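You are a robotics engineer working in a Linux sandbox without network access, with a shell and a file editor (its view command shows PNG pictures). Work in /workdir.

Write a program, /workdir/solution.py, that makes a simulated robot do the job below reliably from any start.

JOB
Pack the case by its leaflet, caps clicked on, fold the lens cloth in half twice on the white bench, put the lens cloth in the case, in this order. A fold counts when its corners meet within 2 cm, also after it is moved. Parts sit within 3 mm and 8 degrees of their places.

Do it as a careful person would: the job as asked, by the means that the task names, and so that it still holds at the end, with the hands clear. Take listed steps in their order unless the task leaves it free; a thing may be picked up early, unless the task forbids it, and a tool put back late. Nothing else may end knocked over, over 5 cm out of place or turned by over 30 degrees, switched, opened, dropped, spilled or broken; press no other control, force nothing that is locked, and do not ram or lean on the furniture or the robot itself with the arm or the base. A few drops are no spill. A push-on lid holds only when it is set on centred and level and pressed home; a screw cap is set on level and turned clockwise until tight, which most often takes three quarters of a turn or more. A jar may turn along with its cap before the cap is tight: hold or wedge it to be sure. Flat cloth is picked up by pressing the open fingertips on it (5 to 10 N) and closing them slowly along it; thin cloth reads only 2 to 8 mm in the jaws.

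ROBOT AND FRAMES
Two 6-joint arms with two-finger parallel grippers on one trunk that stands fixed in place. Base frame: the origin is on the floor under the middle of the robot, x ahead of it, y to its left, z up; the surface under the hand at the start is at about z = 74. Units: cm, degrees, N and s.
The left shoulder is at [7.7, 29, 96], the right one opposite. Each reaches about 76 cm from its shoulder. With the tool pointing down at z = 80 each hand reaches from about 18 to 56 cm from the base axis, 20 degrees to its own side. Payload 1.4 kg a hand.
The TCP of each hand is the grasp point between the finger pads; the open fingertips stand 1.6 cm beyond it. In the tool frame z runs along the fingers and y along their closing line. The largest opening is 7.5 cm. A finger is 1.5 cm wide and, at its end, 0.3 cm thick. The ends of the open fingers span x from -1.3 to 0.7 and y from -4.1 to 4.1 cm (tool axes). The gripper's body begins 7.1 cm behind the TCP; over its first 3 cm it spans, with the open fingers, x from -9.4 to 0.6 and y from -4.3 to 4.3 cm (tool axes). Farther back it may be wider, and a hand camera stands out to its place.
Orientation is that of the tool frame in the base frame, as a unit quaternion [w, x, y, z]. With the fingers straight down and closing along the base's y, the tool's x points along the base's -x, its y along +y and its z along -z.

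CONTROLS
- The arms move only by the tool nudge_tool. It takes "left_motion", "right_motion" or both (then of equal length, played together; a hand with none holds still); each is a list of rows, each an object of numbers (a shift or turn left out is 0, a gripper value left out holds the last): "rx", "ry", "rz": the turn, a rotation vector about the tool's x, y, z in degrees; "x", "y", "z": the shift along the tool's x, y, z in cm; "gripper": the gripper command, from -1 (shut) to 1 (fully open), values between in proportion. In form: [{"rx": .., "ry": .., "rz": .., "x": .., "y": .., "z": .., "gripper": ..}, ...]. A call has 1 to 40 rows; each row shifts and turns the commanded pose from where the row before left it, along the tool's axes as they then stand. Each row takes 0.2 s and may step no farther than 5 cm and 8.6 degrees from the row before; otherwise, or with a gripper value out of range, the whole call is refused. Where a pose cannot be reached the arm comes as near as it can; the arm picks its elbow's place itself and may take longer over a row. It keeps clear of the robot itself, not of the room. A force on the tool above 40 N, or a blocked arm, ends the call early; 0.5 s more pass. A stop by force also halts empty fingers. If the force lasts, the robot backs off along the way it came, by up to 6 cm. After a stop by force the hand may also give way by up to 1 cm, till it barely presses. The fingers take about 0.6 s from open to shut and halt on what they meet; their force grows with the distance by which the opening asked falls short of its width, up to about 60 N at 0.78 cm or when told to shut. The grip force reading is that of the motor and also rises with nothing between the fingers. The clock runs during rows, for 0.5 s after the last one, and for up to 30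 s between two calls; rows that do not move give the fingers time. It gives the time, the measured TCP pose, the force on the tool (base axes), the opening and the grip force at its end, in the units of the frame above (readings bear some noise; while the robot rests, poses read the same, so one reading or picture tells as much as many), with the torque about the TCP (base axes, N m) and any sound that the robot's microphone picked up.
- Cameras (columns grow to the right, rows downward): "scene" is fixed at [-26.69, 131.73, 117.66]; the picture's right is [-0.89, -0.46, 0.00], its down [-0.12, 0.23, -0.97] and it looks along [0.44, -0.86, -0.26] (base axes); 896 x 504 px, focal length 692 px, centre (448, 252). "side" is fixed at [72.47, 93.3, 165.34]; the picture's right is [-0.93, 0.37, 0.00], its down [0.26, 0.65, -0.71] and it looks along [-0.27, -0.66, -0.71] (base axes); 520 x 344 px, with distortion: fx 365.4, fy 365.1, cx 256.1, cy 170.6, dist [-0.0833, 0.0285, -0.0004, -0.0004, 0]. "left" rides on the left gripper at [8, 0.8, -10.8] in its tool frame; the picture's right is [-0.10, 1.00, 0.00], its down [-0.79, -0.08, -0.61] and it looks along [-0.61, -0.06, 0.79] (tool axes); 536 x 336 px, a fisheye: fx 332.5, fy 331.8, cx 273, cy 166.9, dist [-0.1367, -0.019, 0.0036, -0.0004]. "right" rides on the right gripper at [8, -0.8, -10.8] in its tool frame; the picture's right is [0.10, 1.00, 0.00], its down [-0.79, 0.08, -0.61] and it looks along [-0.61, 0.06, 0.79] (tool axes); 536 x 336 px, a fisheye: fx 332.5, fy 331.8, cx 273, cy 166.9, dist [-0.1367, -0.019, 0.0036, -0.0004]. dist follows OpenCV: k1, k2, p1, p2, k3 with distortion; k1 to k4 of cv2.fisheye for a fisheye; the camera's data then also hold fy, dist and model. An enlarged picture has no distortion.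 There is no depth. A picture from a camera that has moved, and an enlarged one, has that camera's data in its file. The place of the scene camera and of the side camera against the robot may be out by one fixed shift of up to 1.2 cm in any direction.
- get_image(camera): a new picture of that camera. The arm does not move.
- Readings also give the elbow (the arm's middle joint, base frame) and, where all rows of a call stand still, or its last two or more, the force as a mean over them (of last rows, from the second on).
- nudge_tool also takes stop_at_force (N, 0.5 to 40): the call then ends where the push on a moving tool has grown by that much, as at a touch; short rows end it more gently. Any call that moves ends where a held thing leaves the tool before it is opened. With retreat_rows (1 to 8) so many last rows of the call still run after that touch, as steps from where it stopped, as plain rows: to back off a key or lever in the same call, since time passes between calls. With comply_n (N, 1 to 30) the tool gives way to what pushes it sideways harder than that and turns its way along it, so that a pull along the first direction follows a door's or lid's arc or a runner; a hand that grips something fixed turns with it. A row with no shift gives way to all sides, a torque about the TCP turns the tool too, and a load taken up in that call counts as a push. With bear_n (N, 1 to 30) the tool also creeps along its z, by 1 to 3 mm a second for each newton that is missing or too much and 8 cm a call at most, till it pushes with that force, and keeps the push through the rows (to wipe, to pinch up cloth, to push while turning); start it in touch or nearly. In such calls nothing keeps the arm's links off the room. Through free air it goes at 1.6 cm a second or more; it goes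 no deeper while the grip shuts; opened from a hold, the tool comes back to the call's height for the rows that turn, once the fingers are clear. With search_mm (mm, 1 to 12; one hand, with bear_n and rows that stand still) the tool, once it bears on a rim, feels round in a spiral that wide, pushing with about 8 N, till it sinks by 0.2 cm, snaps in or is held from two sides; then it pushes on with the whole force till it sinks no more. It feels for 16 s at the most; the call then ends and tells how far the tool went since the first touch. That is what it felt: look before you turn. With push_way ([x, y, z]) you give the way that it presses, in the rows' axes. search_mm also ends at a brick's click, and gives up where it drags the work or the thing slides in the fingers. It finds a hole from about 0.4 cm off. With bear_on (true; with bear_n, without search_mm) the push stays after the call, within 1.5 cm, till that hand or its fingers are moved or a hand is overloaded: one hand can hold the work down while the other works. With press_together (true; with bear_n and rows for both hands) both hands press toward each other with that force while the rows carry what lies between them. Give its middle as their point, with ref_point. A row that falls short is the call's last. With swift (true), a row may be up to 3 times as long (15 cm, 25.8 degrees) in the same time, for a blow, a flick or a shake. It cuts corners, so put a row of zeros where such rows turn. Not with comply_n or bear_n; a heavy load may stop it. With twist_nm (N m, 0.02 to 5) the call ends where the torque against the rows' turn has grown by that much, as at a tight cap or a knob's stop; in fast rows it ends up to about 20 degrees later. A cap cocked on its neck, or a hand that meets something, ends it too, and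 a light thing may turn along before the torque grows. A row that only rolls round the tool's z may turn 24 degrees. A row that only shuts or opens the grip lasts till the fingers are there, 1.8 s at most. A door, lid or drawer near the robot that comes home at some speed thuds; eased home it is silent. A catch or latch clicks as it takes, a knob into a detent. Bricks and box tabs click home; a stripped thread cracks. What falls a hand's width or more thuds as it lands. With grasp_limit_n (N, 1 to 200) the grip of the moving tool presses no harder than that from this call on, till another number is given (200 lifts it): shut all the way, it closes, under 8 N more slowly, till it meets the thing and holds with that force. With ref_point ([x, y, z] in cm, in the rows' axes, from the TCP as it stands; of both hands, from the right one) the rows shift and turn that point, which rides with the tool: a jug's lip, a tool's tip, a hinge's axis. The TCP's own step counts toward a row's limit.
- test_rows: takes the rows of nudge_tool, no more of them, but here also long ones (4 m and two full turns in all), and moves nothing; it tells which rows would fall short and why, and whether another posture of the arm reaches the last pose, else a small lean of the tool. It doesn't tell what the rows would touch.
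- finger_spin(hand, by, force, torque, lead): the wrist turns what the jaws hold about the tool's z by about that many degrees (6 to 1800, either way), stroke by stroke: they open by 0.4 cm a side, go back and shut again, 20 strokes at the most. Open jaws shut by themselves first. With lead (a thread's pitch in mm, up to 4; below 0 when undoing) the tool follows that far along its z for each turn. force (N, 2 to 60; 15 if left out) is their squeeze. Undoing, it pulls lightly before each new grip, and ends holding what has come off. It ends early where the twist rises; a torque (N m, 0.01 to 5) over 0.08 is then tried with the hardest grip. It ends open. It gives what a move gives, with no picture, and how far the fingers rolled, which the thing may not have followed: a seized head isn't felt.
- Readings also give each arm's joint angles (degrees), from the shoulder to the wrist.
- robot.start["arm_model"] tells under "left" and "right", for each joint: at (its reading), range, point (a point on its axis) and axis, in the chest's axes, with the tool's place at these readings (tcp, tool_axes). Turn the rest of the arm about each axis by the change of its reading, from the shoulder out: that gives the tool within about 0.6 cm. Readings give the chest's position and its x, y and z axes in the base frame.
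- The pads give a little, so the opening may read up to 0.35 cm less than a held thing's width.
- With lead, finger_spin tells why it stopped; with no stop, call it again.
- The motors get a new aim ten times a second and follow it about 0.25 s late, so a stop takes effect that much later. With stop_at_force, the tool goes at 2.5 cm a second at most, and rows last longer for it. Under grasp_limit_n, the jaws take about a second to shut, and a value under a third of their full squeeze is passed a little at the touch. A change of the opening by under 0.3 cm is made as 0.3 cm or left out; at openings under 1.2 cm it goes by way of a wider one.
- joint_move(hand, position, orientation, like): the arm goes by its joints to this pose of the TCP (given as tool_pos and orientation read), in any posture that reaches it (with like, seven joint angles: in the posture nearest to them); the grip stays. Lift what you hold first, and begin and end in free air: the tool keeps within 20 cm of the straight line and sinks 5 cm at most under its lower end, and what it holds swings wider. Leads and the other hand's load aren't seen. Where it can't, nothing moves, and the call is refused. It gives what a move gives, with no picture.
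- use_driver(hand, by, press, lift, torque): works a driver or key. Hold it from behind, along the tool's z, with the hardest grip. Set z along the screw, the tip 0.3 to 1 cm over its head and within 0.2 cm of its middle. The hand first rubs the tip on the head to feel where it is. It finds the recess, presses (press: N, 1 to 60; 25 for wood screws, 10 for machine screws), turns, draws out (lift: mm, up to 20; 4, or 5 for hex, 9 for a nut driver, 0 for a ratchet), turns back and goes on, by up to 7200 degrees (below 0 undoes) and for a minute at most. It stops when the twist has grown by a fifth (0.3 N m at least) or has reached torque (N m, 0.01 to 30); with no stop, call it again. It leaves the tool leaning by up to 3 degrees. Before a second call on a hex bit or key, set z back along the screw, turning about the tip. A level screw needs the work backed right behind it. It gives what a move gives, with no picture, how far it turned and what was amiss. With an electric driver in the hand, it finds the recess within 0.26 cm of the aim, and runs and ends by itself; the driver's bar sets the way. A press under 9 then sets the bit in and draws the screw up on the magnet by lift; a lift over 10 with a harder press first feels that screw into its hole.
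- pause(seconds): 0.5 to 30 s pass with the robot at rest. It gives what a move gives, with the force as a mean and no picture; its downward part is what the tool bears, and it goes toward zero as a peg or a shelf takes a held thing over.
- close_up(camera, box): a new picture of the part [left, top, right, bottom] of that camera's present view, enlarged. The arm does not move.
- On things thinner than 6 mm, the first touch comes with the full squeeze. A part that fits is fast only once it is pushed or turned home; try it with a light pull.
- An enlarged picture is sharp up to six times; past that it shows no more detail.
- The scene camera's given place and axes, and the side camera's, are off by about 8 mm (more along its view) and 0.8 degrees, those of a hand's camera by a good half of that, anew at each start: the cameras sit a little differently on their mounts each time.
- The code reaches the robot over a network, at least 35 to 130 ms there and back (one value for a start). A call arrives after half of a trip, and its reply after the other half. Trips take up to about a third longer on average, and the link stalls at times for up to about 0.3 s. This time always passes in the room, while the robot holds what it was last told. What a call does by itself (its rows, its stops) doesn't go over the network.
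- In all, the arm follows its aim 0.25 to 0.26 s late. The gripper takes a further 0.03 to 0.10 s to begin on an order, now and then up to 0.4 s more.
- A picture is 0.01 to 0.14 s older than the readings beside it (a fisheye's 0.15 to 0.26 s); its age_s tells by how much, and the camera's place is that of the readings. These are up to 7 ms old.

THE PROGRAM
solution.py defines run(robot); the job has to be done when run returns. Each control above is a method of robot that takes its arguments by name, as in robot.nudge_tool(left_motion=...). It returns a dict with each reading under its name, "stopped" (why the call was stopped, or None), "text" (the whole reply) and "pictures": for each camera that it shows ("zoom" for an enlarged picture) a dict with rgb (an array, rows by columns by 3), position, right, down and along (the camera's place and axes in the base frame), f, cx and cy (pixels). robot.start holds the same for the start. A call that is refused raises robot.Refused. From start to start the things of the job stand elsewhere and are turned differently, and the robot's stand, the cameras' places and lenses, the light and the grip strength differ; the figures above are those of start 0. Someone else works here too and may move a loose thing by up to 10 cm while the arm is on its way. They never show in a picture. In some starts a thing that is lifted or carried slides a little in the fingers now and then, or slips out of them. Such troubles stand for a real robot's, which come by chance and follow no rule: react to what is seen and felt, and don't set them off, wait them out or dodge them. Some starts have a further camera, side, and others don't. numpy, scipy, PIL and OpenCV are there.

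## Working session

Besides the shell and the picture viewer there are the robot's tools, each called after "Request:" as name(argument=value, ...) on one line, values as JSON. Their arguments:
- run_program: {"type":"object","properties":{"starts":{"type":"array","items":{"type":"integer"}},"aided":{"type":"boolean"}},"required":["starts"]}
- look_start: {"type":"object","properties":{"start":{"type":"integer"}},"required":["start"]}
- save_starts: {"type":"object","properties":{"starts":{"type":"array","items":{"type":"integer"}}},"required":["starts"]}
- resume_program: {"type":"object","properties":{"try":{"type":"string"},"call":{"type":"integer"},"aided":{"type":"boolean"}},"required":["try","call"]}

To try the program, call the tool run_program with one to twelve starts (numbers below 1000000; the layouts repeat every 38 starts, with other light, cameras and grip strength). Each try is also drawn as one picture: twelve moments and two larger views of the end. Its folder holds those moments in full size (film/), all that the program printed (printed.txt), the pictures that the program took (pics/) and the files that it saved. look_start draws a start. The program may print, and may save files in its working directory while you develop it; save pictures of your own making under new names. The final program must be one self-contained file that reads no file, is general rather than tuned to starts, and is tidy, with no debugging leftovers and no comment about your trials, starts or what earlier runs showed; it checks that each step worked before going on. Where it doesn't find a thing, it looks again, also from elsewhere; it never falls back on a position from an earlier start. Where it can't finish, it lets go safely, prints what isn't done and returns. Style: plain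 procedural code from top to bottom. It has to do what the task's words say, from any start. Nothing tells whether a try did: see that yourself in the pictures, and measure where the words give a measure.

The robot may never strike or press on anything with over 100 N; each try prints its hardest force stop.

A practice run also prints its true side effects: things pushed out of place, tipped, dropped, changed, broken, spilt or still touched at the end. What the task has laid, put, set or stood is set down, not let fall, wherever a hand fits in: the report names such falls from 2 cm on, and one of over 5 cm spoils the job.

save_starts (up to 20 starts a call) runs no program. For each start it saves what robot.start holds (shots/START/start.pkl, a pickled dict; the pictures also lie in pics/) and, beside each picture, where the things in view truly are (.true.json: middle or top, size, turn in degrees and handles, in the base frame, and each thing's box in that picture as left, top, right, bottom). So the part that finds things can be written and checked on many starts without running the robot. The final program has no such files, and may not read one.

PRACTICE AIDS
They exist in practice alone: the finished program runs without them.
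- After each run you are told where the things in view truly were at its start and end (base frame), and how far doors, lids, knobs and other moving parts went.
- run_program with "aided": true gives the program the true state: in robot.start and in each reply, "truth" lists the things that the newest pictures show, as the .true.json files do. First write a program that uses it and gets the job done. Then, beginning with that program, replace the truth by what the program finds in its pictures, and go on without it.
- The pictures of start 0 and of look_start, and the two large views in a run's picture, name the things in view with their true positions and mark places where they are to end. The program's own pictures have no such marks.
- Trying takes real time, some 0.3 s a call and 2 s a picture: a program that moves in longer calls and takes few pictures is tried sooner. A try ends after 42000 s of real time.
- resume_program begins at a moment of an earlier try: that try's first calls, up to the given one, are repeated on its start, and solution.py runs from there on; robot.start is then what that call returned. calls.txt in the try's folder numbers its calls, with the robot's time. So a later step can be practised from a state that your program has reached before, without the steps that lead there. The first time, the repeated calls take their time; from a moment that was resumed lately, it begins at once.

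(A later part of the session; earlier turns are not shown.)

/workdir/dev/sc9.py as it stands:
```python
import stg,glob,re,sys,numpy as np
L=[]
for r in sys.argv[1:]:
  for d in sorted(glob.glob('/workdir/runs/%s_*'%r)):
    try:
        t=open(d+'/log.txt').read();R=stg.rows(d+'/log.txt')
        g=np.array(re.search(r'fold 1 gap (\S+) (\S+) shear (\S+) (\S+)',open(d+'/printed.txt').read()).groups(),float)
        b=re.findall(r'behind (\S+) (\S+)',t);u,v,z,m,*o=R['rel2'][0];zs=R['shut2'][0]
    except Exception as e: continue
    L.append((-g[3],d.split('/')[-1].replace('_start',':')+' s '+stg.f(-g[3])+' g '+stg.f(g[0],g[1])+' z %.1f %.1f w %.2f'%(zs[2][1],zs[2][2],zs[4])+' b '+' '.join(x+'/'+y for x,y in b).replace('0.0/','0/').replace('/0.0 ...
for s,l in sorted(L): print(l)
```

Request:
run_program(starts=[5286,5291,5293,5298,5304,5308,5310,5312,5313,5315,5316,5319], aided=true)

```text
start 5286: the program ran to its end; ended at 423 s after 222 calls; force stops 0; side effects: none; picture: runs/132_start5286/film.png
truly, at the start (base frame, cm): polish tin middle [31.2, -34.3, 75.6], turned -82.0 degrees; eye loupe middle [37.9, -22.4, 75.8], turned -93.0 degrees; lens brush middle [37.7, -28.2, 77.8], turned 51.0 degrees; dust blower middle [34.0, -43.2, 78.6], turned 106.0 degrees; swab tube middle [38.0, -8.8, 77.5], turned -84.0 degrees; lens cleaner middle [29.7, -26.4, 78.1], turned -116.0 degrees; cleaner cap middle [36.3, -3.0, 75.3], turned 171.0 degrees; swab cap middle [28.4, -4.0, 74.7], turned -64.0 degrees; polish cap middle [29.4, -19.3, 74.6], turned -78.0 degrees; lens cloth middle [47.6, 25.7, 74.0], its own corners [[33.2, 40.5, 74.1], [32.8, 12.4, 74.1], [61.1, 11.4, 74.1], [61.6, 39.5, 74.1]], 100% lying open; white bench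 top [59.0, -1.5, 74.0], turned -90.0 degrees; case top [53.0, -25.9, 74.5], turned -90.0 degrees; blue case middle [53.0, -19.5, 75.2], turned -90.0 degrees
truly, at the end (base frame, cm): polish tin middle [31.2, -34.3, 75.6], turned -82.0 degrees; eye loupe middle [37.9, -22.4, 75.8], turned -93.0 degrees; lens brush middle [37.7, -28.2, 77.8], turned 51.0 degrees; dust blower middle [34.0, -43.2, 78.6], turned 106.0 degrees; swab tube middle [38.0, -8.8, 77.5], turned -84.0 degrees; lens cleaner middle [29.7, -26.4, 78.1], turned -116.0 degrees; cleaner cap middle [36.3, -3.0, 75.3], turned 171.0 degrees; swab cap middle [28.4, -4.0, 74.7], turned -64.0 degrees; polish cap middle [29.4, -19.3, 74.6], turned -78.0 degrees; lens cloth middle [42.4, 21.7, 74.4], its own corners [[49.9, 27.3, 74.1], [50.6, 26.9, 75.2], [50.3, 27.0, 75.0], [49.3, 26.3, 74.0]], 28% lying open; white bench top [59.0, -1.5, 74.0], turned -90.0 degrees; case top [53.0, -25.9, 74.5], turned -90.0 degrees; lamp hood middle [47.5, 78.0, 76.8], turned -90.0 degrees
{'MISS': 1}
fold 1 gap 0.7 0.0 shear -0.3 -0.3 rel2 1.9/1.4

start 5291: the program ran to its end; ended at 442 s after 234 calls; force stops 0; side effects: none; picture: runs/132_start5291/film.png
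truly, at the start (base frame, cm): polish tin middle [53.3, -41.5, 75.6], turned -95.0 degrees; eye loupe middle [44.3, -42.1, 75.8], turned -132.0 degrees; lens brush middle [38.7, -37.8, 77.8], turned -90.0 degrees; dust blower middle [41.2, -32.2, 78.6], turned -104.0 degrees; swab tube middle [43.7, -1.0, 77.5], turned 175.0 degrees; lens cleaner middle [43.8, -10.0, 78.1], turned -67.0 degrees; cleaner cap middle [37.1, -3.0, 75.3], turned 165.0 degrees; swab cap middle [37.5, -13.6, 74.7], turned -15.0 degrees; polish cap middle [40.8, -20.0, 74.6], turned -3.0 degrees; lens cloth middle [46.6, 22.4, 74.0], its own corners [[30.4, 35.2, 74.1], [33.7, 7.2, 74.1], [61.9, 10.1, 74.1], [58.6, 38.0, 74.1]], 100% lying open; white bench top [64.0, -1.5, 74.0], turned -90.0 degrees; case top [58.0, -25.9, 74.5], turned -90.0 degrees; blue case middle [58.0, -19.5, 75.2], turned -90.0 degrees
truly, at the end (base frame, cm): polish tin middle [53.3, -41.5, 75.6], turned -95.0 degrees; eye loupe middle [44.3, -42.1, 75.8], turned -132.0 degrees; lens brush middle [38.7, -37.8, 77.8], turned -90.0 degrees; dust blower middle [41.2, -32.2, 78.6], turned -104.0 degrees; swab tube middle [43.7, -1.0, 77.5], turned 175.0 degrees; lens cleaner middle [38.3, -9.0, 75.7], turned -100.0 degrees; cleaner cap middle [37.1, -3.0, 75.3], turned 165.0 degrees; swab cap middle [37.5, -13.6, 74.7], turned -15.0 degrees; polish cap middle [40.8, -20.0, 74.6], turned -3.0 degrees; lens cloth middle [43.7, 12.6, 74.5], its own corners [[49.4, 19.8, 74.2], [50.5, 19.1, 75.1], [50.2, 19.4, 75.4], [49.1, 19.6, 74.1]], 27% lying open; white bench top [64.0, -1.5, 74.0], turned -90.0 degrees; case top [58.0, -25.9, 74.5], turned -90.0 degrees
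fold 1 gap 0.0 -0.5 shear -0.3 -0.3 rel2 1.8/1.5

start 5293: the program ran to its end; ended at 413 s after 219 calls; force stops 0; side effects: none; picture: runs/132_start5293/film.png
truly, at the start (base frame, cm): polish tin middle [38.0, -22.0, 75.6], turned -149.0 degrees; eye loupe middle [39.4, -46.9, 75.8], turned -65.0 degrees; lens brush middle [28.4, -19.5, 77.8], turned 173.0 degrees; dust blower middle [30.0, -39.6, 78.6], turned -156.0 degrees; swab tube middle [38.0, -32.6, 77.5], turned -173.0 degrees; lens cleaner middle [34.2, -14.1, 78.1], turned 105.0 degrees; cleaner cap middle [33.0, -5.1, 75.3], turned 153.0 degrees; swab cap middle [38.8, -6.2, 74.7], turned -56.0 degrees; polish cap middle [29.2, -28.3, 74.6], turned 79.0 degrees; lens cloth middle [51.2, 20.3, 74.0], its own corners [[39.4, 37.3, 74.1], [34.4, 9.7, 74.1], [62.2, 4.1, 74.1], [67.3, 31.7, 74.1]], 100% lying open; white bench top [59.0, -6.5, 74.0], turned -90.0 degrees; case top [53.0, -30.9, 74.5], turned -90.0 degrees; blue case middle [53.0, -24.5, 75.2], turned -90.0 degrees
truly, at the end (base frame, cm): polish tin middle [38.0, -22.0, 75.6], turned -149.0 degrees; eye loupe middle [39.4, -46.9, 75.8], turned -65.0 degrees; lens brush middle [28.4, -19.5, 77.8], turned 173.0 degrees; dust blower middle [30.0, -39.6, 78.6], turned -156.0 degrees; swab tube middle [38.0, -32.6, 77.5], turned -173.0 degrees; lens cleaner middle [34.2, -14.1, 78.1], turned 105.0 degrees; cleaner cap middle [33.0, -5.1, 75.3], turned 153.0 degrees; swab cap middle [38.8, -6.2, 74.7], turned -56.0 degrees; polish cap middle [29.2, -28.3, 74.6], turned 79.0 degrees; lens cloth middle [42.3, 12.9, 74.4], its own corners [[48.6, 20.1, 74.2], [48.8, 19.9, 75.2], [48.2, 20.0, 75.4],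 [48.1, 19.7, 74.1]], 27% lying open; white bench top [59.0, -6.5, 74.0], turned -90.0 degrees; case top [53.0, -30.9, 74.5], turned -90.0 degrees; lamp hood middle [47.5, 73.0, 76.8], turned -90.0 degrees; spot lens middle [37.5, 76.5, 74.5], turned -90.0 degrees
{'MISS': 1}
fold 1 gap 0.1 -0.1 shear -0.5 -0.5 rel2 1.3/0.7

start 5298: the program ran to its end; ended at 399 s after 217 calls; force stops 0; side effects: none; picture: runs/132_start5298/film.png
truly, at the start (base frame, cm): polish tin middle [29.6, -48.2, 75.6], turned -25.0 degrees; eye loupe middle [34.9, -38.5, 75.8], turned -33.0 degrees; lens brush middle [37.1, -10.3, 77.8], turned -92.0 degrees; dust blower middle [47.9, -50.8, 78.6], turned 155.0 degrees; swab tube middle [39.2, -18.5, 77.5], turned -17.0 degrees; lens cleaner middle [38.2, -27.8, 78.1], turned 75.0 degrees; cleaner cap middle [28.9, -7.1, 75.3], turned 17.0 degrees; swab cap middle [32.0, -21.4, 74.7], turned -118.0 degrees; polish cap middle [30.3, -27.8, 74.6], turned 95.0 degrees; lens cloth middle [44.5, 19.3, 74.0], its own corners [[28.4, 32.2, 74.1], [31.5, 4.2, 74.1], [59.7, 6.9, 74.1], [56.6, 34.8, 74.1]], 100% lying open; white bench top [59.0, -6.5, 74.0], turned -90.0 degrees; case top [53.0, -30.9, 74.5], turned -90.0 degrees; blue case middle [53.0, -24.5, 75.2], turned -90.0 degrees
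truly, at the end (base frame, cm): polish tin middle [29.6, -48.2, 75.6], turned -25.0 degrees; eye loupe middle [34.9, -38.5, 75.8], turned -33.0 degrees; lens brush middle [37.1, -10.3, 77.8], turned -92.0 degrees; dust blower middle [47.9, -50.8, 78.6], turned 155.0 degrees; swab tube middle [39.2, -18.5, 77.5], turned -17.0 degrees; lens cleaner middle [38.2, -27.8, 78.1], turned 75.0 degrees; cleaner cap middle [28.9, -7.1, 75.3], turned 17.0 degrees; swab cap middle [32.0, -21.4, 74.7], turned -118.0 degrees; polish cap middle [30.3, -27.8, 74.6], turned 95.0 degrees; lens cloth middle [41.5, 17.2, 74.5], its own corners [[48.0, 24.2, 74.2], [48.0, 24.5, 75.0], [47.3, 24.1, 75.2], [47.4, 23.8, 74.1]], 26% lying open; white bench top [59.0, -6.5, 74.0], turned -90.0 degrees; case top [53.0, -30.9, 74.5], turned -90.0 degrees; lamp hood middle [47.5, 73.0, 76.8], turned -90.0 degrees; spot lens middle [37.5, 76.5, 74.5], turned -90.0 degrees
fold 1 gap 0.3 -0.1 shear -0.5 -0.4 rel2 1.3/0.9

start 5304: the program ran to its end; ended at 383 s after 224 calls; force stops 0; side effects: none; picture: runs/132_start5304/film.png
truly, at the start (base frame, cm): polish tin middle [49.0, -54.1, 75.6], turned -162.0 degrees; eye loupe middle [41.4, -50.0, 75.8], turned 3.0 degrees; lens brush middle [36.5, -15.7, 77.8], turned -137.0 degrees; dust blower middle [50.1, -47.1, 78.6], turned 0.0 degrees; swab tube middle [35.7, -32.0, 77.5], turned -96.0 degrees; lens cleaner middle [36.0, -7.7, 78.1], turned 35.0 degrees; cleaner cap middle [29.1, -2.5, 75.3], turned 54.0 degrees; swab cap middle [29.4, -8.0, 74.7], turned -114.0 degrees; polish cap middle [28.9, -26.9, 74.6], turned -93.0 degrees; lens cloth middle [45.4, 16.6, 74.0], its own corners [[27.5, 26.9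, 74.1], [34.8, -0.2, 74.1], [62.3, 6.6, 74.1], [55.1, 33.8, 74.1]], 100% lying open; white bench top [59.0, -6.5, 74.0], turned -90.0 degrees; case top [53.0, -30.9, 74.5], turned -90.0 degrees; blue case middle [53.0, -24.5, 75.2], turned -90.0 degrees
truly, at the end (base frame, cm): polish tin middle [49.0, -54.1, 75.6], turned -162.0 degrees; eye loupe middle [41.4, -50.0, 75.8], turned 3.0 degrees; lens brush middle [36.5, -15.7, 77.8], turned -137.0 degrees; dust blower middle [50.1, -47.1, 78.6], turned 0.0 degrees; swab tube middle [35.7, -32.0, 77.5], turned -96.0 degrees; lens cleaner middle [36.0, -7.7, 78.1], turned 35.0 degrees; cleaner cap middle [29.1, -2.5, 75.3], turned 54.0 degrees; swab cap middle [29.4, -8.0, 74.7], turned -114.0 degrees; polish cap middle [28.9, -26.9, 74.6], turned -93.0 degrees; lens cloth middle [39.8, 20.0, 74.4], its own corners [[44.1, 30.4, 74.1], [43.6, 27.5, 75.1], [41.4, 27.5, 74.8], [46.5, 27.5, 74.1]], 30% lying open; white bench top [59.0, -6.5, 74.0], turned -90.0 degrees; case top [53.0, -30.9, 74.5], turned -90.0 degrees; lamp hood middle [47.5, 73.0, 76.8], turned -90.0 degrees
{'MISS': 1}
fold 1 gap 0.6 0.2 shear -0.4 -0.3 rel2 5.1/5.1

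start 5308: the program ran to its end; ended at 437 s after 226 calls; force stops 0; side effects: none; picture: runs/132_start5308/film.png
truly, at the start (base frame, cm): polish tin middle [24.5, -43.8, 75.6], turned -166.0 degrees; eye loupe middle [31.7, -46.7, 75.8], turned -68.0 degrees; lens brush middle [36.9, -8.7, 77.8], turned 71.0 degrees; dust blower middle [27.4, -25.4, 78.6], turned -96.0 degrees; swab tube middle [21.1, -27.7, 77.5], turned 174.0 degrees; lens cleaner middle [30.7, -11.7, 78.1], turned -71.0 degrees; cleaner cap middle [26.6, -4.8, 75.3], turned -125.0 degrees; swab cap middle [34.0, -21.4, 74.7], turned 68.0 degrees; polish cap middle [30.3, -33.4, 74.6], turned 87.0 degrees; lens cloth middle [45.2, 15.0, 74.0], its own corners [[28.1, 26.5, 74.1], [33.5, -1.1, 74.1], [61.4, 3.9, 74.1], [56.0, 31.5, 74.1]], 100% lying open; white bench top [54.0, -11.5, 74.0], turned -90.0 degrees; case top [48.0, -35.9, 74.5], turned -90.0 degrees; blue case middle [48.0, -29.5, 75.2], turned -90.0 degrees
truly, at the end (base frame, cm): polish tin middle [24.5, -43.8, 75.6], turned -166.0 degrees; eye loupe middle [31.7, -46.7, 75.8], turned -68.0 degrees; lens brush middle [36.9, -8.7, 77.8], turned 71.0 degrees; dust blower middle [27.4, -25.4, 78.6], turned -96.0 degrees; swab tube middle [21.1, -27.7, 77.5], turned 174.0 degrees; lens cleaner middle [30.7, -11.7, 78.1], turned -71.0 degrees; cleaner cap middle [26.6, -4.8, 75.3], turned -125.0 degrees; swab cap middle [34.0, -21.4, 74.7], turned 68.0 degrees; polish cap middle [30.3, -33.4, 74.6], turned 87.0 degrees; lens cloth middle [43.1, 17.5, 74.4], its own corners [[49.0, 24.5, 74.2], [49.1, 25.0, 75.1], [48.7, 24.9, 75.4], [48.6, 24.2, 74.1]], 28% lying open; white bench top [54.0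, -11.5, 74.0], turned -90.0 degrees; case top [48.0, -35.9, 74.5], turned -90.0 degrees; lamp hood middle [42.5, 68.0, 76.8], turned -90.0 degrees; spot lens middle [32.5, 71.5, 74.5], turned -90.0 degrees; blue case middle [48.0, -29.5, 75.2], turned -90.0 degrees; lamp hood middle [52.5, 68.0, 76.8], turned -90.0 degrees
fold 1 gap 0.1 -0.1 shear -0.5 -0.5 rel2 1.5/0.9

start 5310: the program ran to its end; ended at 380 s after 223 calls; force stops 0; side effects: none; picture: runs/132_start5310/film.png
truly, at the start (base frame, cm): polish tin middle [31.9, -49.0, 75.6], turned 156.0 degrees; eye loupe middle [27.2, -8.5, 75.8], turned -173.0 degrees; lens brush middle [28.0, -39.9, 77.8], turned 86.0 degrees; dust blower middle [27.3, -31.8, 78.6], turned -60.0 degrees; swab tube middle [22.6, -0.5, 77.5], turned 57.0 degrees; lens cleaner middle [34.0, -23.5, 78.1], turned -11.0 degrees; cleaner cap middle [20.8, -12.0, 75.3], turned 12.0 degrees; swab cap middle [34.5, -6.0, 74.7], turned -114.0 degrees; polish cap middle [25.0, -22.5, 74.6], turned -104.0 degrees; lens cloth middle [37.3, 14.9, 74.0], its own corners [[20.5, 26.9, 74.1], [25.1, -0.9, 74.1], [53.2, 3.3, 74.1], [48.6, 31.1, 74.1]], 100% lying open; white bench top [54.0, -6.5, 74.0], turned -90.0 degrees; case top [48.0, -30.9, 74.5], turned -90.0 degrees; blue case middle [48.0, -24.5, 75.2], turned -90.0 degrees
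truly, at the end (base frame, cm): polish tin middle [31.9, -49.0, 75.6], turned 156.0 degrees; eye loupe middle [27.2, -8.5, 75.8], turned -173.0 degrees; lens brush middle [28.0, -39.9, 77.8], turned 86.0 degrees; dust blower middle [27.3, -31.8, 78.6], turned -60.0 degrees; swab tube middle [22.6, -0.5, 77.5], turned 57.0 degrees; lens cleaner middle [34.0, -23.5, 78.1], turned -11.0 degrees; cleaner cap middle [20.8, -12.0, 75.3], turned 12.0 degrees; swab cap middle [34.5, -6.0, 74.7], turned -114.0 degrees; polish cap middle [25.0, -22.5, 74.6], turned -104.0 degrees; lens cloth middle [39.3, 13.5, 74.4], its own corners [[44.1, 21.8, 74.2], [44.2, 22.2, 75.1], [43.3, 21.9, 75.4], [43.4, 21.1, 74.1]], 28% lying open; white bench top [54.0, -6.5, 74.0], turned -90.0 degrees; case top [48.0, -30.9, 74.5], turned -90.0 degrees; spot lens middle [32.5, 76.5, 74.5], turned -90.0 degrees; blue case middle [48.0, -24.5, 75.2], turned -90.0 degrees; lamp hood middle [52.5, 73.0, 76.8], turned -90.0 degrees
{'MISS': 1}
fold 1 gap 0.6 -0.2 shear -0.2 -0.2 rel2 1.7/1.4

start 5312: the program ran to its end; ended at 829 s after 502 calls; force stops 0; side effects: none; picture: runs/132_start5312/film.png
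truly, at the start (base frame, cm): polish tin middle [40.2, -47.1, 75.6], turned -83.0 degrees; eye loupe middle [38.0, -30.1, 75.8], turned 155.0 degrees; lens brush middle [36.6, -22.4, 77.8], turned -58.0 degrees; dust blower middle [31.2, -43.0, 78.6], turned -77.0 degrees; swab tube middle [24.5, -21.0, 77.5], turned 141.0 degrees; lens cleaner middle [35.8, -13.5, 78.1], turned 143.0 degrees; cleaner cap middle [41.7, -3.5, 75.3], turned -29.0 degrees; swab cap middle [30.8, -3.3, 74.7], turned 1.0 degrees; polish cap middle [30.8, -22.9, 74.6], turned -96.0 degrees; lens cloth middle [46.5, 15.8, 74.0], its own corners [[27.8, 24.5, 74.1], [37.6, -1.7, 74.1], [64.3, 7.4, 74.1], [54.6, 33.8, 74.1]], 100% lying open; white bench top [59.0, -6.5, 74.0], turned -90.0 degrees; case top [53.0, -30.9, 74.5], turned -90.0 degrees; blue case middle [53.0, -24.5, 75.2], turned -90.0 degrees
truly, at the end (base frame, cm): polish tin middle [40.2, -47.1, 75.6], turned -83.0 degrees; eye loupe middle [38.0, -30.1, 75.8], turned 155.0 degrees; lens brush middle [36.6, -22.4, 77.8], turned -58.0 degrees; dust blower middle [31.2, -43.0, 78.6], turned -77.0 degrees; swab tube middle [24.5, -21.0, 77.5], turned 141.0 degrees; lens cleaner middle [35.8, -13.5, 78.1], turned 143.0 degrees; cleaner cap middle [41.7, -3.5, 75.3], turned -29.0 degrees; swab cap middle [30.8, -3.3, 74.7], turned 1.0 degrees; polish cap middle [30.8, -22.9, 74.6], turned -96.0 degrees; lens cloth middle [44.1, 15.5, 74.6], its own corners [[48.8, 23.7, 74.1], [49.7, 23.1, 75.3], [48.9, 22.8, 74.7], [50.3, 21.0, 74.1]], 27% lying open; white bench top [59.0, -6.5, 74.0], turned -90.0 degrees; case top [53.0, -30.9, 74.5], turned -90.0 degrees; lamp hood middle [47.5, 73.0, 76.8], turned -90.0 degrees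; spot lens middle [37.5, 76.5, 74.5], turned -90.0 degrees
fold 1 gap 0.3 0.0 shear -0.6 -0.7 rel2 3.1/3.1

start 5313: the program ran to its end; ended at 496 s after 259 calls; force stops 0; side effects: none; picture: runs/132_start5313/film.png
truly, at the start (base frame, cm): polish tin middle [51.3, -58.2, 75.6], turned 174.0 degrees; eye loupe middle [38.6, -42.1, 75.8], turned 130.0 degrees; lens brush middle [39.8, -29.0, 77.8], turned 91.0 degrees; dust blower middle [46.3, -45.0, 78.6], turned 27.0 degrees; swab tube middle [38.0, -14.0, 77.5], turned -73.0 degrees; lens cleaner middle [47.5, -13.6, 78.1], turned 67.0 degrees; cleaner cap middle [39.0, -5.4, 75.3], turned 16.0 degrees; swab cap middle [46.6, -23.0, 74.7], turned 4.0 degrees; polish cap middle [37.8, -34.8, 74.6], turned -165.0 degrees; lens cloth middle [61.0, 10.7, 74.0], its own corners [[45.4, 24.2, 74.1], [47.4, -3.8, 74.1], [75.7, -2.4, 74.1], [73.8, 25.7, 74.1]], 100% lying open; white bench top [69.0, -11.5, 74.0], turned -90.0 degrees; case top [63.0, -35.9, 74.5], turned -90.0 degrees; blue case middle [63.0, -29.5, 75.2], turned -90.0 degrees
truly, at the end (base frame, cm): polish tin middle [51.3, -58.2, 75.6], turned 174.0 degrees; eye loupe middle [38.6, -42.1, 75.8], turned 130.0 degrees; lens brush middle [39.8, -29.0, 77.8], turned 91.0 degrees; dust blower middle [46.3, -45.0, 78.6], turned 27.0 degrees; swab tube middle [38.0, -14.0, 77.5], turned -73.0 degrees; lens cleaner middle [47.5, -13.6, 78.1], turned 67.0 degrees; cleaner cap middle [39.0, -5.4, 75.3], turned 16.0 degrees; swab cap middle [46.6, -23.0, 74.7], turned 4.0 degrees; polish cap middle [37.8, -34.8, 74.6], turned -165.0 degrees; lens cloth middle [47.8, 13.3, 74.4], its own corners [[51.9, 21.0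, 74.1], [53.6, 22.0, 74.7], [52.6, 21.7, 74.7], [52.5, 19.8, 74.0]], 29% lying open; white bench top [69.0, -11.5, 74.0], turned -90.0 degrees; case top [63.0, -35.9, 74.5], turned -90.0 degrees; spot lens middle [47.5, 71.5, 74.5], turned -90.0 degrees; lamp hood middle [57.5, 68.0, 76.8], turned -90.0 degrees
{'MISS': 1}
fold 1 gap -0.0 -0.2 shear -0.3 -0.3 rel2 2.6/2.5

start 5315: the program ran to its end; ended at 600 s after 348 calls; force stops 0; side effects: none; picture: runs/132_start5315/film.png
truly, at the start (base frame, cm): polish tin middle [53.5, -48.6, 75.6], turned -31.0 degrees; eye loupe middle [34.9, -36.9, 75.8], turned 24.0 degrees; lens brush middle [44.1, -18.2, 77.8], turned -146.0 degrees; dust blower middle [42.5, -24.7, 78.6], turned -19.0 degrees; swab tube middle [43.8, -45.5, 77.5], turned 70.0 degrees; lens cleaner middle [44.2, -5.4, 78.1], turned 149.0 degrees; cleaner cap middle [39.0, -12.3, 75.3], turned -94.0 degrees; swab cap middle [32.2, -6.5, 74.7], turned 108.0 degrees; polish cap middle [35.4, -26.6, 74.6], turned -93.0 degrees; lens cloth middle [48.3, 18.5, 74.0], its own corners [[30.3, 28.5, 74.1], [38.0, 1.5, 74.1], [65.4, 8.8, 74.1], [57.7, 35.8, 74.1]], 100% lying open; white bench top [64.0, -6.5, 74.0], turned -90.0 degrees; case top [58.0, -30.9, 74.5], turned -90.0 degrees; blue case middle [58.0, -24.5, 75.2], turned -90.0 degrees
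truly, at the end (base frame, cm): polish tin middle [53.5, -48.6, 75.6], turned -31.0 degrees; eye loupe middle [34.9, -36.9, 75.8], turned 24.0 degrees; lens brush middle [44.1, -18.2, 77.8], turned -146.0 degrees; dust blower middle [42.5, -24.7, 78.6], turned -19.0 degrees; swab tube middle [43.8, -45.5, 77.5], turned 70.0 degrees; lens cleaner middle [44.2, -5.4, 78.1], turned 149.0 degrees; cleaner cap middle [39.0, -12.3, 75.3], turned -94.0 degrees; swab cap middle [32.2, -6.5, 74.7], turned 108.0 degrees; polish cap middle [35.4, -26.6, 74.6], turned -93.0 degrees; lens cloth middle [31.3, 17.0, 73.5], its own corners [[38.5, 22.1, 74.1], [38.8, 22.7, 75.3], [37.3, 23.1, 75.4], [37.9, 21.1, 74.1]], 24% lying open; white bench top [64.0, -6.5, 74.0], turned -90.0 degrees; case top [58.0, -30.9, 74.5], turned -90.0 degrees; spot lens middle [42.5, 76.5, 74.5], turned -90.0 degrees; lamp hood middle [52.5, 73.0, 76.8], turned -90.0 degrees
fold 1 gap 0.1 -0.1 shear -0.4 -0.4 rel2 2.5/2.1

start 5316: the program ran to its end; ended at 441 s after 245 calls; force stops 0; side effects: none; picture: runs/132_start5316/film.png
truly, at the start (base frame, cm): polish tin middle [38.5, -44.4, 75.6], turned 34.0 degrees; eye loupe middle [51.5, -50.4, 75.8], turned 106.0 degrees; lens brush middle [44.8, -8.2, 77.8], turned -150.0 degrees; dust blower middle [39.3, -31.8, 78.6], turned 4.0 degrees; swab tube middle [43.3, -17.0, 77.5], turned 13.0 degrees; lens cleaner middle [43.8, -1.0, 78.1], turned -171.0 degrees; cleaner cap middle [33.5, -2.6, 75.3], turned 9.0 degrees; swab cap middle [37.6, -13.7, 74.7], turned -79.0 degrees; polish cap middle [35.4, -21.8, 74.6], turned -101.0 degrees; lens cloth middle [55.3, 21.7, 74.0], its own corners [[41.4, 37.0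, 74.1], [40.0, 8.9, 74.1], [68.3, 7.0, 74.1], [69.7, 35.1, 74.1]], 100% lying open; white bench top [64.0, -1.5, 74.0], turned -90.0 degrees; case top [58.0, -25.9, 74.5], turned -90.0 degrees; blue case middle [58.0, -19.5, 75.2], turned -90.0 degrees
truly, at the end (base frame, cm): polish tin middle [38.5, -44.4, 75.6], turned 34.0 degrees; eye loupe middle [51.5, -50.4, 75.8], turned 106.0 degrees; lens brush middle [44.8, -8.2, 77.8], turned -150.0 degrees; dust blower middle [39.3, -31.8, 78.6], turned 4.0 degrees; swab tube middle [43.3, -17.0, 77.5], turned 13.0 degrees; lens cleaner middle [43.8, -1.0, 78.1], turned -171.0 degrees; cleaner cap middle [33.5, -2.6, 75.3], turned 9.0 degrees; swab cap middle [37.6, -13.7, 74.7], turned -79.0 degrees; polish cap middle [35.4, -21.8, 74.6], turned -101.0 degrees; lens cloth middle [43.3, 21.4, 74.5], its own corners [[51.5, 26.5, 74.2], [51.3, 26.1, 74.4], [51.3, 25.8, 74.7], [51.0, 26.6, 74.1]], 26% lying open; white bench top [64.0, -1.5, 74.0], turned -90.0 degrees; case top [58.0, -25.9, 74.5], turned -90.0 degrees
{'MISS': 1}
fold 1 gap -0.5 -0.1 shear -0.7 -0.7 rel2 1.0/0.9

start 5319: the program ran to its end; ended at 422 s after 236 calls; force stops 0; side effects: none; picture: runs/132_start5319/film.png
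truly, at the start (base frame, cm): polish tin middle [39.8, -46.5, 75.6], turned 29.0 degrees; eye loupe middle [27.2, -30.8, 75.8], turned 98.0 degrees; lens brush middle [32.3, -48.7, 77.8], turned 157.0 degrees; dust blower middle [25.4, -47.4, 78.6], turned -102.0 degrees; swab tube middle [34.0, -21.8, 77.5], turned -12.0 degrees; lens cleaner middle [32.8, -6.8, 78.1], turned 87.0 degrees; cleaner cap middle [27.2, -4.9, 75.3], turned 129.0 degrees; swab cap middle [31.9, -12.5, 74.7], turned 155.0 degrees; polish cap middle [25.6, -22.6, 74.6], turned -92.0 degrees; lens cloth middle [40.9, 20.5, 74.0], its own corners [[30.1, 38.1, 74.1], [23.5, 10.7, 74.1], [51.0, 3.6, 74.1], [57.5, 31.0, 74.1]], 100% lying open; white bench top [54.0, -6.5, 74.0], turned -90.0 degrees; case top [48.0, -30.9, 74.5], turned -90.0 degrees; blue case middle [48.0, -24.5, 75.2], turned -90.0 degrees
truly, at the end (base frame, cm): polish tin middle [39.8, -46.5, 75.6], turned 29.0 degrees; eye loupe middle [27.2, -30.8, 75.8], turned 98.0 degrees; lens brush middle [32.3, -48.7, 77.8], turned 157.0 degrees; dust blower middle [25.4, -47.4, 78.6], turned -102.0 degrees; swab tube middle [34.0, -21.8, 77.5], turned -12.0 degrees; lens cleaner middle [32.8, -6.8, 78.1], turned 87.0 degrees; cleaner cap middle [27.2, -4.9, 75.3], turned 129.0 degrees; swab cap middle [31.9, -12.5, 74.7], turned 155.0 degrees; polish cap middle [25.6, -22.6, 74.6], turned -92.0 degrees; lens cloth middle [39.9, 15.3, 74.5], its own corners [[45.6, 23.3, 74.2], [45.9, 22.6, 74.9], [44.7, 22.8, 75.3], [45.5, 22.5, 74.1]], 26% lying open; white bench top [54.0, -6.5, 74.0], turned -90.0 degrees; case top [48.0, -30.9, 74.5], turned -90.0 degrees; lamp hood middle [42.5, 73.0, 76.8], turned -90.0 degrees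; spot lens middle [32.5, 76.5, 74.5], turned -90.0 degrees; blue case middle [48.0, -24.5, 75.2], turned -90.0 degrees; lamp hood middle [52.5, 73.0, 76.8], turned -90.0 degrees
fold 1 gap 0.6 -0.1 shear -0.4 -0.3 rel2 1.5/1.2
```

```bash
cd /workdir/dev; python3 sc9.py 132; grep -n -B8 -A3 "MOVED" ../runs/132_start5291/log.txt | cut -c1-180 | head -40; for s in 5312 5315 5304; do echo $s; sed -n '/STAGE STRIP/,$p' ../runs/132_start$s/log.txt | grep "^strip\|^shut2\|behind\|TROUBLE\|STAGE\|^lifted2\|^way2" | cut -c1-150; done
```

```text
132:5310 s +.2 g +.6 -.2 z 0.2 0.1 w 0.42 b 3.0/3.0 0 |03 +.9 +.4 12 +.9 +.0 P +.2 +.6 z 1.1 1.4 = 1.7
132:5286 s +.3 g +.7 +.0 z 0.2 0.1 w 0.42 b 3.0/3.0 0 |03 +.6 +1.0 12 +.3 -.1 P +.8 +.2 z 1.2 1.0 = 1.9
132:5291 s +.3 g +.0 -.5 z 0.4 0.1 w 0.46 b 2.0/2.0 0 |03 +.3 +.2 12 +.3 -.3 P +1.1 -.4 z 1.1 1.4 = 1.8
132:5304 s +.3 g +.6 +.2 z 0.1 0.1 w 0.40 b 3.0/3.0 0 |03 -2.1 +3.2 12 +2.2 -.3 P -3.0 -1.2 z 1.1 0.8 = 5.1
132:5313 s +.3 g -.0 -.2 z 0.1 0.1 w 0.42 b 3.0/2.0 0 |03 -.5 +1.2 12 +1.0 +.3 P +.9 +1.4 z 0.7 0.7 = 2.6
132:5319 s +.3 g +.6 -.1 z 0.2 0.0 w 0.49 b 2.0/2.0 0 |03 +.3 +.7 12 +1.1 -.6 P -.3 -.1 z 0.9 1.3 = 1.5
132:5298 s +.4 g +.3 -.1 z 0.5 0.0 w 0.38 b 2.0/2.0 0 |03 +.6 +.4 12 +.7 +.4 P -.1 +.3 z 1.0 1.2 = 1.3
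132:5315 s +.4 g +.1 -.1 z 0.3 0.0 w 0.47 b 2.0/2.0 0 1.0 0 |03 +.6 +1.0 12 +1.5 -.4 P -.2 +1.3 z 1.3 1.4 = 2.5
132:5293 s +.5 g +.1 -.1 z 0.2 0.1 w 0.32 b 3.0/3.0 0 |03 +.5 +.4 12 +.6 -.1 P +.2 +.0 z 1.2 1.4 = 1.3
132:5308 s +.5 g +.1 -.1 z 0.5 0.1 w 0.40 b 2.0/2.0 0 |03 +.4 +.2 12 +.4 +.1 P +.1 +.5 z 1.1 1.4 = 1.5
132:5312 s +.7 g +.3 +.0 z 1.8 0.4 w 0.92 b 3.0/2.0 1.0 0.99 1.0 0/0.3 0.01 |03 -1.3 +2.8 12 +.8 +.3 P -.3 +.6 z 1.3 0.7 = 3.1
132:5316 s +.7 g -.5 -.1 z 0.2 0.1 w 0.43 b 3.0/2.0 0 |03 +.5 +.0 12 -.1 +.3 P +.1 -.6 z 0.4 0.7 = 1.0
41-shut2   u [27.8  2.7  3.1 27.4] v [-0.2 -1.  -0.4 -0.2] z [0.2 0.7 0.1 0.1] max 25.1 w 0.42 0.46 [ 3.3 -3.  -0.1] 169
42-aim behind 0.0 0.0
43-lifted2 u [27.8  3.1  3.4 27.4] v [-0.2 -1.1 -0.6 -0.2] z [0.2 4.6 3.8 0.1] max 25.1 w 0.42 0.46 [ 3.9 -3.   3.7] 172
44-way2    u [14.8 -1.2 -0.9 14.5] v [ 0.5 -1.3 -0.8  0.5] z [ 0.2 11.  10.2  0.1] max 19.4 w 0.42 0.46 [-0.4 -3.1 10.1] 176
45-aim far [48.25 20.5 ] 90.0 None [49.05  5.2 ] [49.05 20.95]
46-aim far [49.05 20.95] 91.23937881058613 None [49.17  3.85] [48.83 19.59]
47-aim far [48.83 19.59] 87.48171056921721 [48.97 19.39] [48.96  3.27] [49.65 19.01]
48-aim far [48.97 19.39] 89.97126378577978 [49.17 19.54] [49.51  2.54] [49.52 18.29]
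49:  MOVED 189 cleaner [ 43.8 -10.   78.1] [38.3 -9.  75.7] 90 send follow
50-aim far [49.17 19.54] 90.57535813996057 3.3
51-laid2   u [15.  11.8 12.1 14.6] v [ 0.6 -0.6 -0.   0.5] z [0.2 1.7 1.1 0.1] max 3.7 w 0.42 0.46 [12.5 -2.4  0.8] 191
52-free2   u [14.9 15.5 14.  14.5] v [ 0.6 -0.3  0.3  0.5] z [0.2 1.7 1.8 0.1] max 2.0 w 3.53 3.46 [11.9 -2.6  5.3] 194
5312
STAGE STRIP call 80 198.5 372 (array([46.61, 15.07]), 89.454345703125, 13.904108047485352, 28.167747497558594)
strip   u [28.8  0.7  0.  28.2] v [ 0.2  0.   0.  -0.1] z [0.2 0.1 0.1 0.1] max 28.8 w 7.48 7.48 [-1.7 -1.3 16.6] 80
shut2   u [28.3  3.1  2.2 27.8] v [ 0.2 -0.7 -1.  -0.2] z [0.2 1.8 0.4 0.1] max 26.1 w 0.92 0.49 [ 3.2 -2.5 -0.2] 100
aim behind 3.0 2.0
lifted2 u [28.4  3.5  0.  27.8] v [ 0.1 -0.7 -1.  -0.4] z [0.2 5.8 0.1 0.1] max 28.4 w 0.92 0.46 [ 3.7 -2.5  3.9] 103
  TROUBLE <run_path>.Trouble: the hands did not get both layers of the cloth
STAGE STRIP call 133 285.0 504 (array([46.56, 15.4 ]), 88.88761138916016, 14.32244873046875, 27.176820755004883)
strip   u [28.2  0.5  0.  27.6] v [ 0.3  0.1  0.  -0.2] z [0.2 0.3 0.1 0.1] max 28.2 w 7.48 7.48 [12.9  2.8 16.3] 133
shut2   u [28.   2.5  1.4 27.5] v [ 0.5 -0.2 -0.8 -0.1] z [0.2 1.8 1.  0.1] max 26.6 w 1.05 0.46 [ 2.7 -2.8 -0.3] 153
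aim behind 1.0 0.0
lifted2 u [27.4  3.   0.3 27.5] v [ 0.9 -0.2 -1.1 -0.1] z [0.2 5.7 0.3 0.1] max 27.2 w 0.84 0.46 [ 3.4 -2.8  3.9] 156
  TROUBLE <run_path>.Trouble: the hands did not get both layers of the cloth
STAGE STRIP call 186 372.2 670 (array([45.91, 15.51]), 95.29008102416992, 14.233274459838867, 27.27010154724121)
strip   u [27.2 -0.4  0.  28. ] v [ 1.1 -0.2  0.  -1.3] z [0.1 0.1 0.1 0.1] max 28.4 w 7.51 7.48 [ 9.8  0.8 16.4] 186
shut2   u [26.9  1.7  1.  27.7] v [ 1.2 -0.5 -0.7 -1. ] z [0.1 0.3 0.1 0.1] max 26.7 w 0.38 0.46 [ 1.8 -3.  -0.2] 212
aim behind 0.99 0.0
lifted2 u [26.9  1.5  0.1 27.7] v [ 1.2 -0.7 -1.6 -1. ] z [0.1 4.  0.1 0.1] max 27.6 w 0.38 0.46 [ 2.3 -2.9  3.7] 215
  TROUBLE <run_path>.Trouble: the hands did not get both layers of the cloth
STAGE STRIP call 246 477.9 863 (array([45.9 , 15.42]), 97.27500486373901, 14.215679168701172, 27.158512115478516)
strip   u [26.5 -0.9  0.  27.4] v [ 1.1 -0.2  0.  -1.3] z [0.1 0.1 0.1 0.1] max 28.3 w 7.51 7.51 [15.7  1.3 16.3] 246
shut2   u [26.1  1.3 -0.1 27.2] v [ 1.4 -2.  -1.  -1.2] z [0.1 1.3 0.2 0.1] max 27.3 w 0.32 0.3 [ 1.  -3.5 -0.2] 275
aim behind 1.0 0.0
lifted2 u [26.1  1.9 -0.7 27.2] v [ 1.4 -2.1 -0.3 -1.2] z [0.1 5.4 0.3 0.1] max 28.0 w 0.3 0.27 [ 1.8 -3.5  3.8] 278
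  TROUBLE <run_path>.Trouble: the hands did not get both layers of the cloth
STAGE STRIP call 315 583.3 1096 (array([45.66, 15.48]), 98.79054355621338, 14.015612602233887, 27.942859649658203)
strip   u [26.6 -1.   0.  27.7] v [ 1.  -0.8  0.  -1.8] z [0.1 0.1 0.1 0.1] max 28.7 w 7.51 7.26 [19.5 -3.4 16.8] 315
shut2   u [26.2  1.9  0.1 27.5] v [ 1.  -1.8 -1.5 -1.7] z [0.1 1.3 0.1 0.1] max 27.4 w 0.41 0.24 [ 1.7 -3.7 -0.2] 342
aim behind 0.0 0.3
lifted2 u [26.4  1.7  0.8 27.6] v [ 1.  -1.2  0.  -1.9] z [0.1 4.8 3.  0.1] max 27.0 w 0.41 0.24 [ 1.6 -2.8  3.1] 345
  TROUBLE <run_path>.Trouble: the hands did not get both layers of the cloth
STAGE STRIP call 385 690.4 1300 (array([44.67, 15.66]), 94.89909315109253, 14.139179229736328, 28.052448272705078)
strip   u [26.4  0.2  0.  27.7] v [ 1.3 -0.3  0.  -1.6] z [0.1 1.2 0.1 0.1] max 27.7 w 7.45 7.51 [18.5 -2.2 16.5] 385
shut2   u [26.   2.3  2.9 27.2] v [ 1.  -1.1 -0.9 -2. ] z [0.1 0.6 1.1 0.1] max 25.0 w 0.41 0.38 [ 2.6 -3.4 -0.2] 415
aim behind 0.01 0.0
lifted2 u [26.   2.6  2.9 27.2] v [ 1.  -1.  -0.8 -2. ] z [0.1 4.5 4.9 0.1] max 25.1 w 0.38 0.41 [ 3.1 -3.2  3.7] 418
way2    u [14.7 -1.  -0.5 15.9] v [ 0.4 -0.9 -0.8 -2.4] z [ 0.1 11.  11.3  0.1] max 20.2 w 0.38 0.41 [-1.  -3.2 10.2] 422
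STAGE PACKET call 480 820.0 1614 (array([43.84, 15.41]), 98.42696857452393, 13.98083782196045, 13.687742233276367)
5315
STAGE STRIP call 94 220.6 390 (array([46.47, 10.72]), 87.29936981201172, 14.784891128540039, 28.49605941772461)
strip   u [28.5  0.4  0.  28.1] v [ 0.  -0.1  0.  -0.1] z [0.2 0.2 0.1 0.1] max 28.5 w 7.5 7.47 [14.7  1.9 16.3] 94
shut2   u [28.3  2.5  2.7 27.9] v [-0.2 -0.9 -0.6 -0.3] z [0.2 0.3 0.  0.1] max 25.7 w 0.47 0.46 [ 3.4 -2.7 -0.1] 116
aim behind 2.0 2.0
lifted2 u [28.3  3.2  3.3 27.9] v [-0.2 -0.9 -0.6 -0.3] z [0.2 4.3 4.  0.1] max 25.4 w 0.47 0.46 [ 4.1 -2.8  3.9] 119
  TROUBLE <run_path>.Trouble: the hands did not get both layers of the cloth
STAGE STRIP call 148 310.6 531 (array([46.89, 10.46]), 86.05481719970703, 14.739664077758789, 27.459453582763672)
strip   u [27.8  0.   0.  27.4] v [ 0.1 -0.1  0.  -0.2] z [0.2 0.2 0.1 0.1] max 27.8 w 7.5 7.5 [ 13.7 -13.4  16.9] 148
shut2   u [27.6  2.5  3.  27.3] v [ 0.2 -0.4 -0.3 -0.2] z [0.2 0.5 0.1 0.1] max 25.1 w 0.42 0.47 [ 3.1 -2.7 -0.1] 168
aim behind 0.0 0.0
lifted2 u [27.7  3.   3.5 27.3] v [ 0.2 -0.5 -0.4 -0.2] z [0.2 3.2 2.7 0.1] max 24.9 w 0.61 0.47 [ 3.5 -2.7  2.7] 173
  TROUBLE <run_path>.Trouble: the hands met something
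STAGE STRIP call 201 400.7 690 (array([45.37, 10.72]), 87.22083282470703, 14.770853996276855, 27.30948829650879)
strip   u [27.7  0.2  0.  27.6] v [ 0.1 -0.2  0.  -0.2] z [0.2 0.4 0.1 0.1] max 27.7 w 7.49 7.5 [17.3  2.4 16.2] 201
shut2   u [27.3  2.3  2.1 27.2] v [ 0.  -0.6 -0.6 -0.4] z [0.2 1.5 0.3 0.1] max 25.2 w 0.91 0.38 [ 3.  -2.9 -0. ] 220
aim behind 1.0 0.0
lifted2 u [27.3  3.   0.4 27.2] v [ 0.  -0.5 -1.4 -0.4] z [0.2 5.5 0.1 0.1] max 27.0 w 0.89 0.44 [ 3.7 -2.9  4. ] 225
  TROUBLE <run_path>.Trouble: the hands did not get both layers of the cloth
STAGE STRIP call 253 487.4 860 (array([45.31, 10.91]), 86.18592071533203, 14.433517456054688, 27.304946899414062)
strip   u [27.7  0.2  0.  27.6] v [ 0.2 -0.1  0.  -0.2] z [0.2 0.2 0.1 0.1] max 27.7 w 7.47 7.5 [ 13.1 -13.3  16.4] 253
shut2   u [27.1  2.5  2.6 27. ] v [ 0.4 -1.5 -1.  -0.2] z [0.2 1.4 0.2 0.1] max 24.7 w 0.36 0.47 [ 2.6 -3.  -0.1] 272
aim behind 0.0 0.0
lifted2 u [27.2  3.   3.1 27. ] v [ 0.4 -1.5 -1.  -0.2] z [0.2 5.5 4.2 0.1] max 24.9 w 0.36 0.47 [ 3.2 -3.1  3.9] 275
way2    u [ 6.  -9.4 -9.4  5.6] v [ 4.5 -1.2 -0.8  3.5] z [ 0.2 11.7 10.4  0.1] max 20.0 w 0.36 0.47 [-9.1 -2.9 10.2] 279
STAGE PACKET call 332 595.9 1171 (array([31.86, 16.24]), 83.9909896850586, 14.718550682067871, 11.578006744384766)
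5304
STAGE STRIP call 79 178.8 331 (array([47.11, 19.82]), 89.43273162841797, 14.425010681152344, 28.149585723876953)
strip   u [28.5  0.3  0.  28.1] v [ 0.4  0.2  0.  -0.2] z [0.2 0.1 0.1 0.1] max 28.5 w 7.5 7.45 [17.1  2.6 16.2] 79
shut2   u [28.2  0.4  0.2 27.9] v [ 0.6  0.1 -0.1 -0.1] z [0.2 0.1 0.1 0.1] max 28.0 w 0.4 0.4 [ 3.6 -1.4 -0.1] 101
aim behind 3.0 3.0
lifted2 u [28.2  0.2 -0.  27.9] v [ 0.6  0.3  0.1 -0.1] z [0.2 0.1 0.1 0.1] max 28.2 w 0.4 0.4 [ 4.3 -1.4  4. ] 104
  TROUBLE <run_path>.Trouble: the hands did not get both layers of the cloth
STAGE STRIP call 134 263.9 464 (array([45.83, 20.84]), 96.22582912445068, 14.1946382522583, 27.244487762451172)
strip   u [27.7 -0.3  0.  28. ] v [ 0.8 -0.3  0.  -1.1] z [0.1 0.1 0.1 0.1] max 28.3 w 7.5 7.5 [14.8  1.5 16.3] 134
shut2   u [27.5  2.   2.9 27.9] v [ 1.  -1.9 -0.8 -0.8] z [0.1 1.2 0.  0.1] max 26.0 w 0.35 0.38 [ 3.2 -1.9 -0.1] 157
aim behind 0.0 0.0
lifted2 u [27.5  2.4  2.8 27.9] v [ 1.  -1.5 -0.3 -0.8] z [0.1 4.9 4.1 0.1] max 25.9 w 0.33 0.38 [ 3.7 -2.   3.9] 160
way2    u [13.8 -2.6 -3.7 16.1] v [  4.2  -1.9 -10.2   1. ] z [ 0.1 10.7  1.2  0.1] max 22.8 w 0.33 0.38 [-0.7 -2.2 10.1] 164
STAGE PACKET call 214 378.9 759 (array([40.54, 21.84]), 107.47477531433105, 14.907316207885742, 15.516719818115234)
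```

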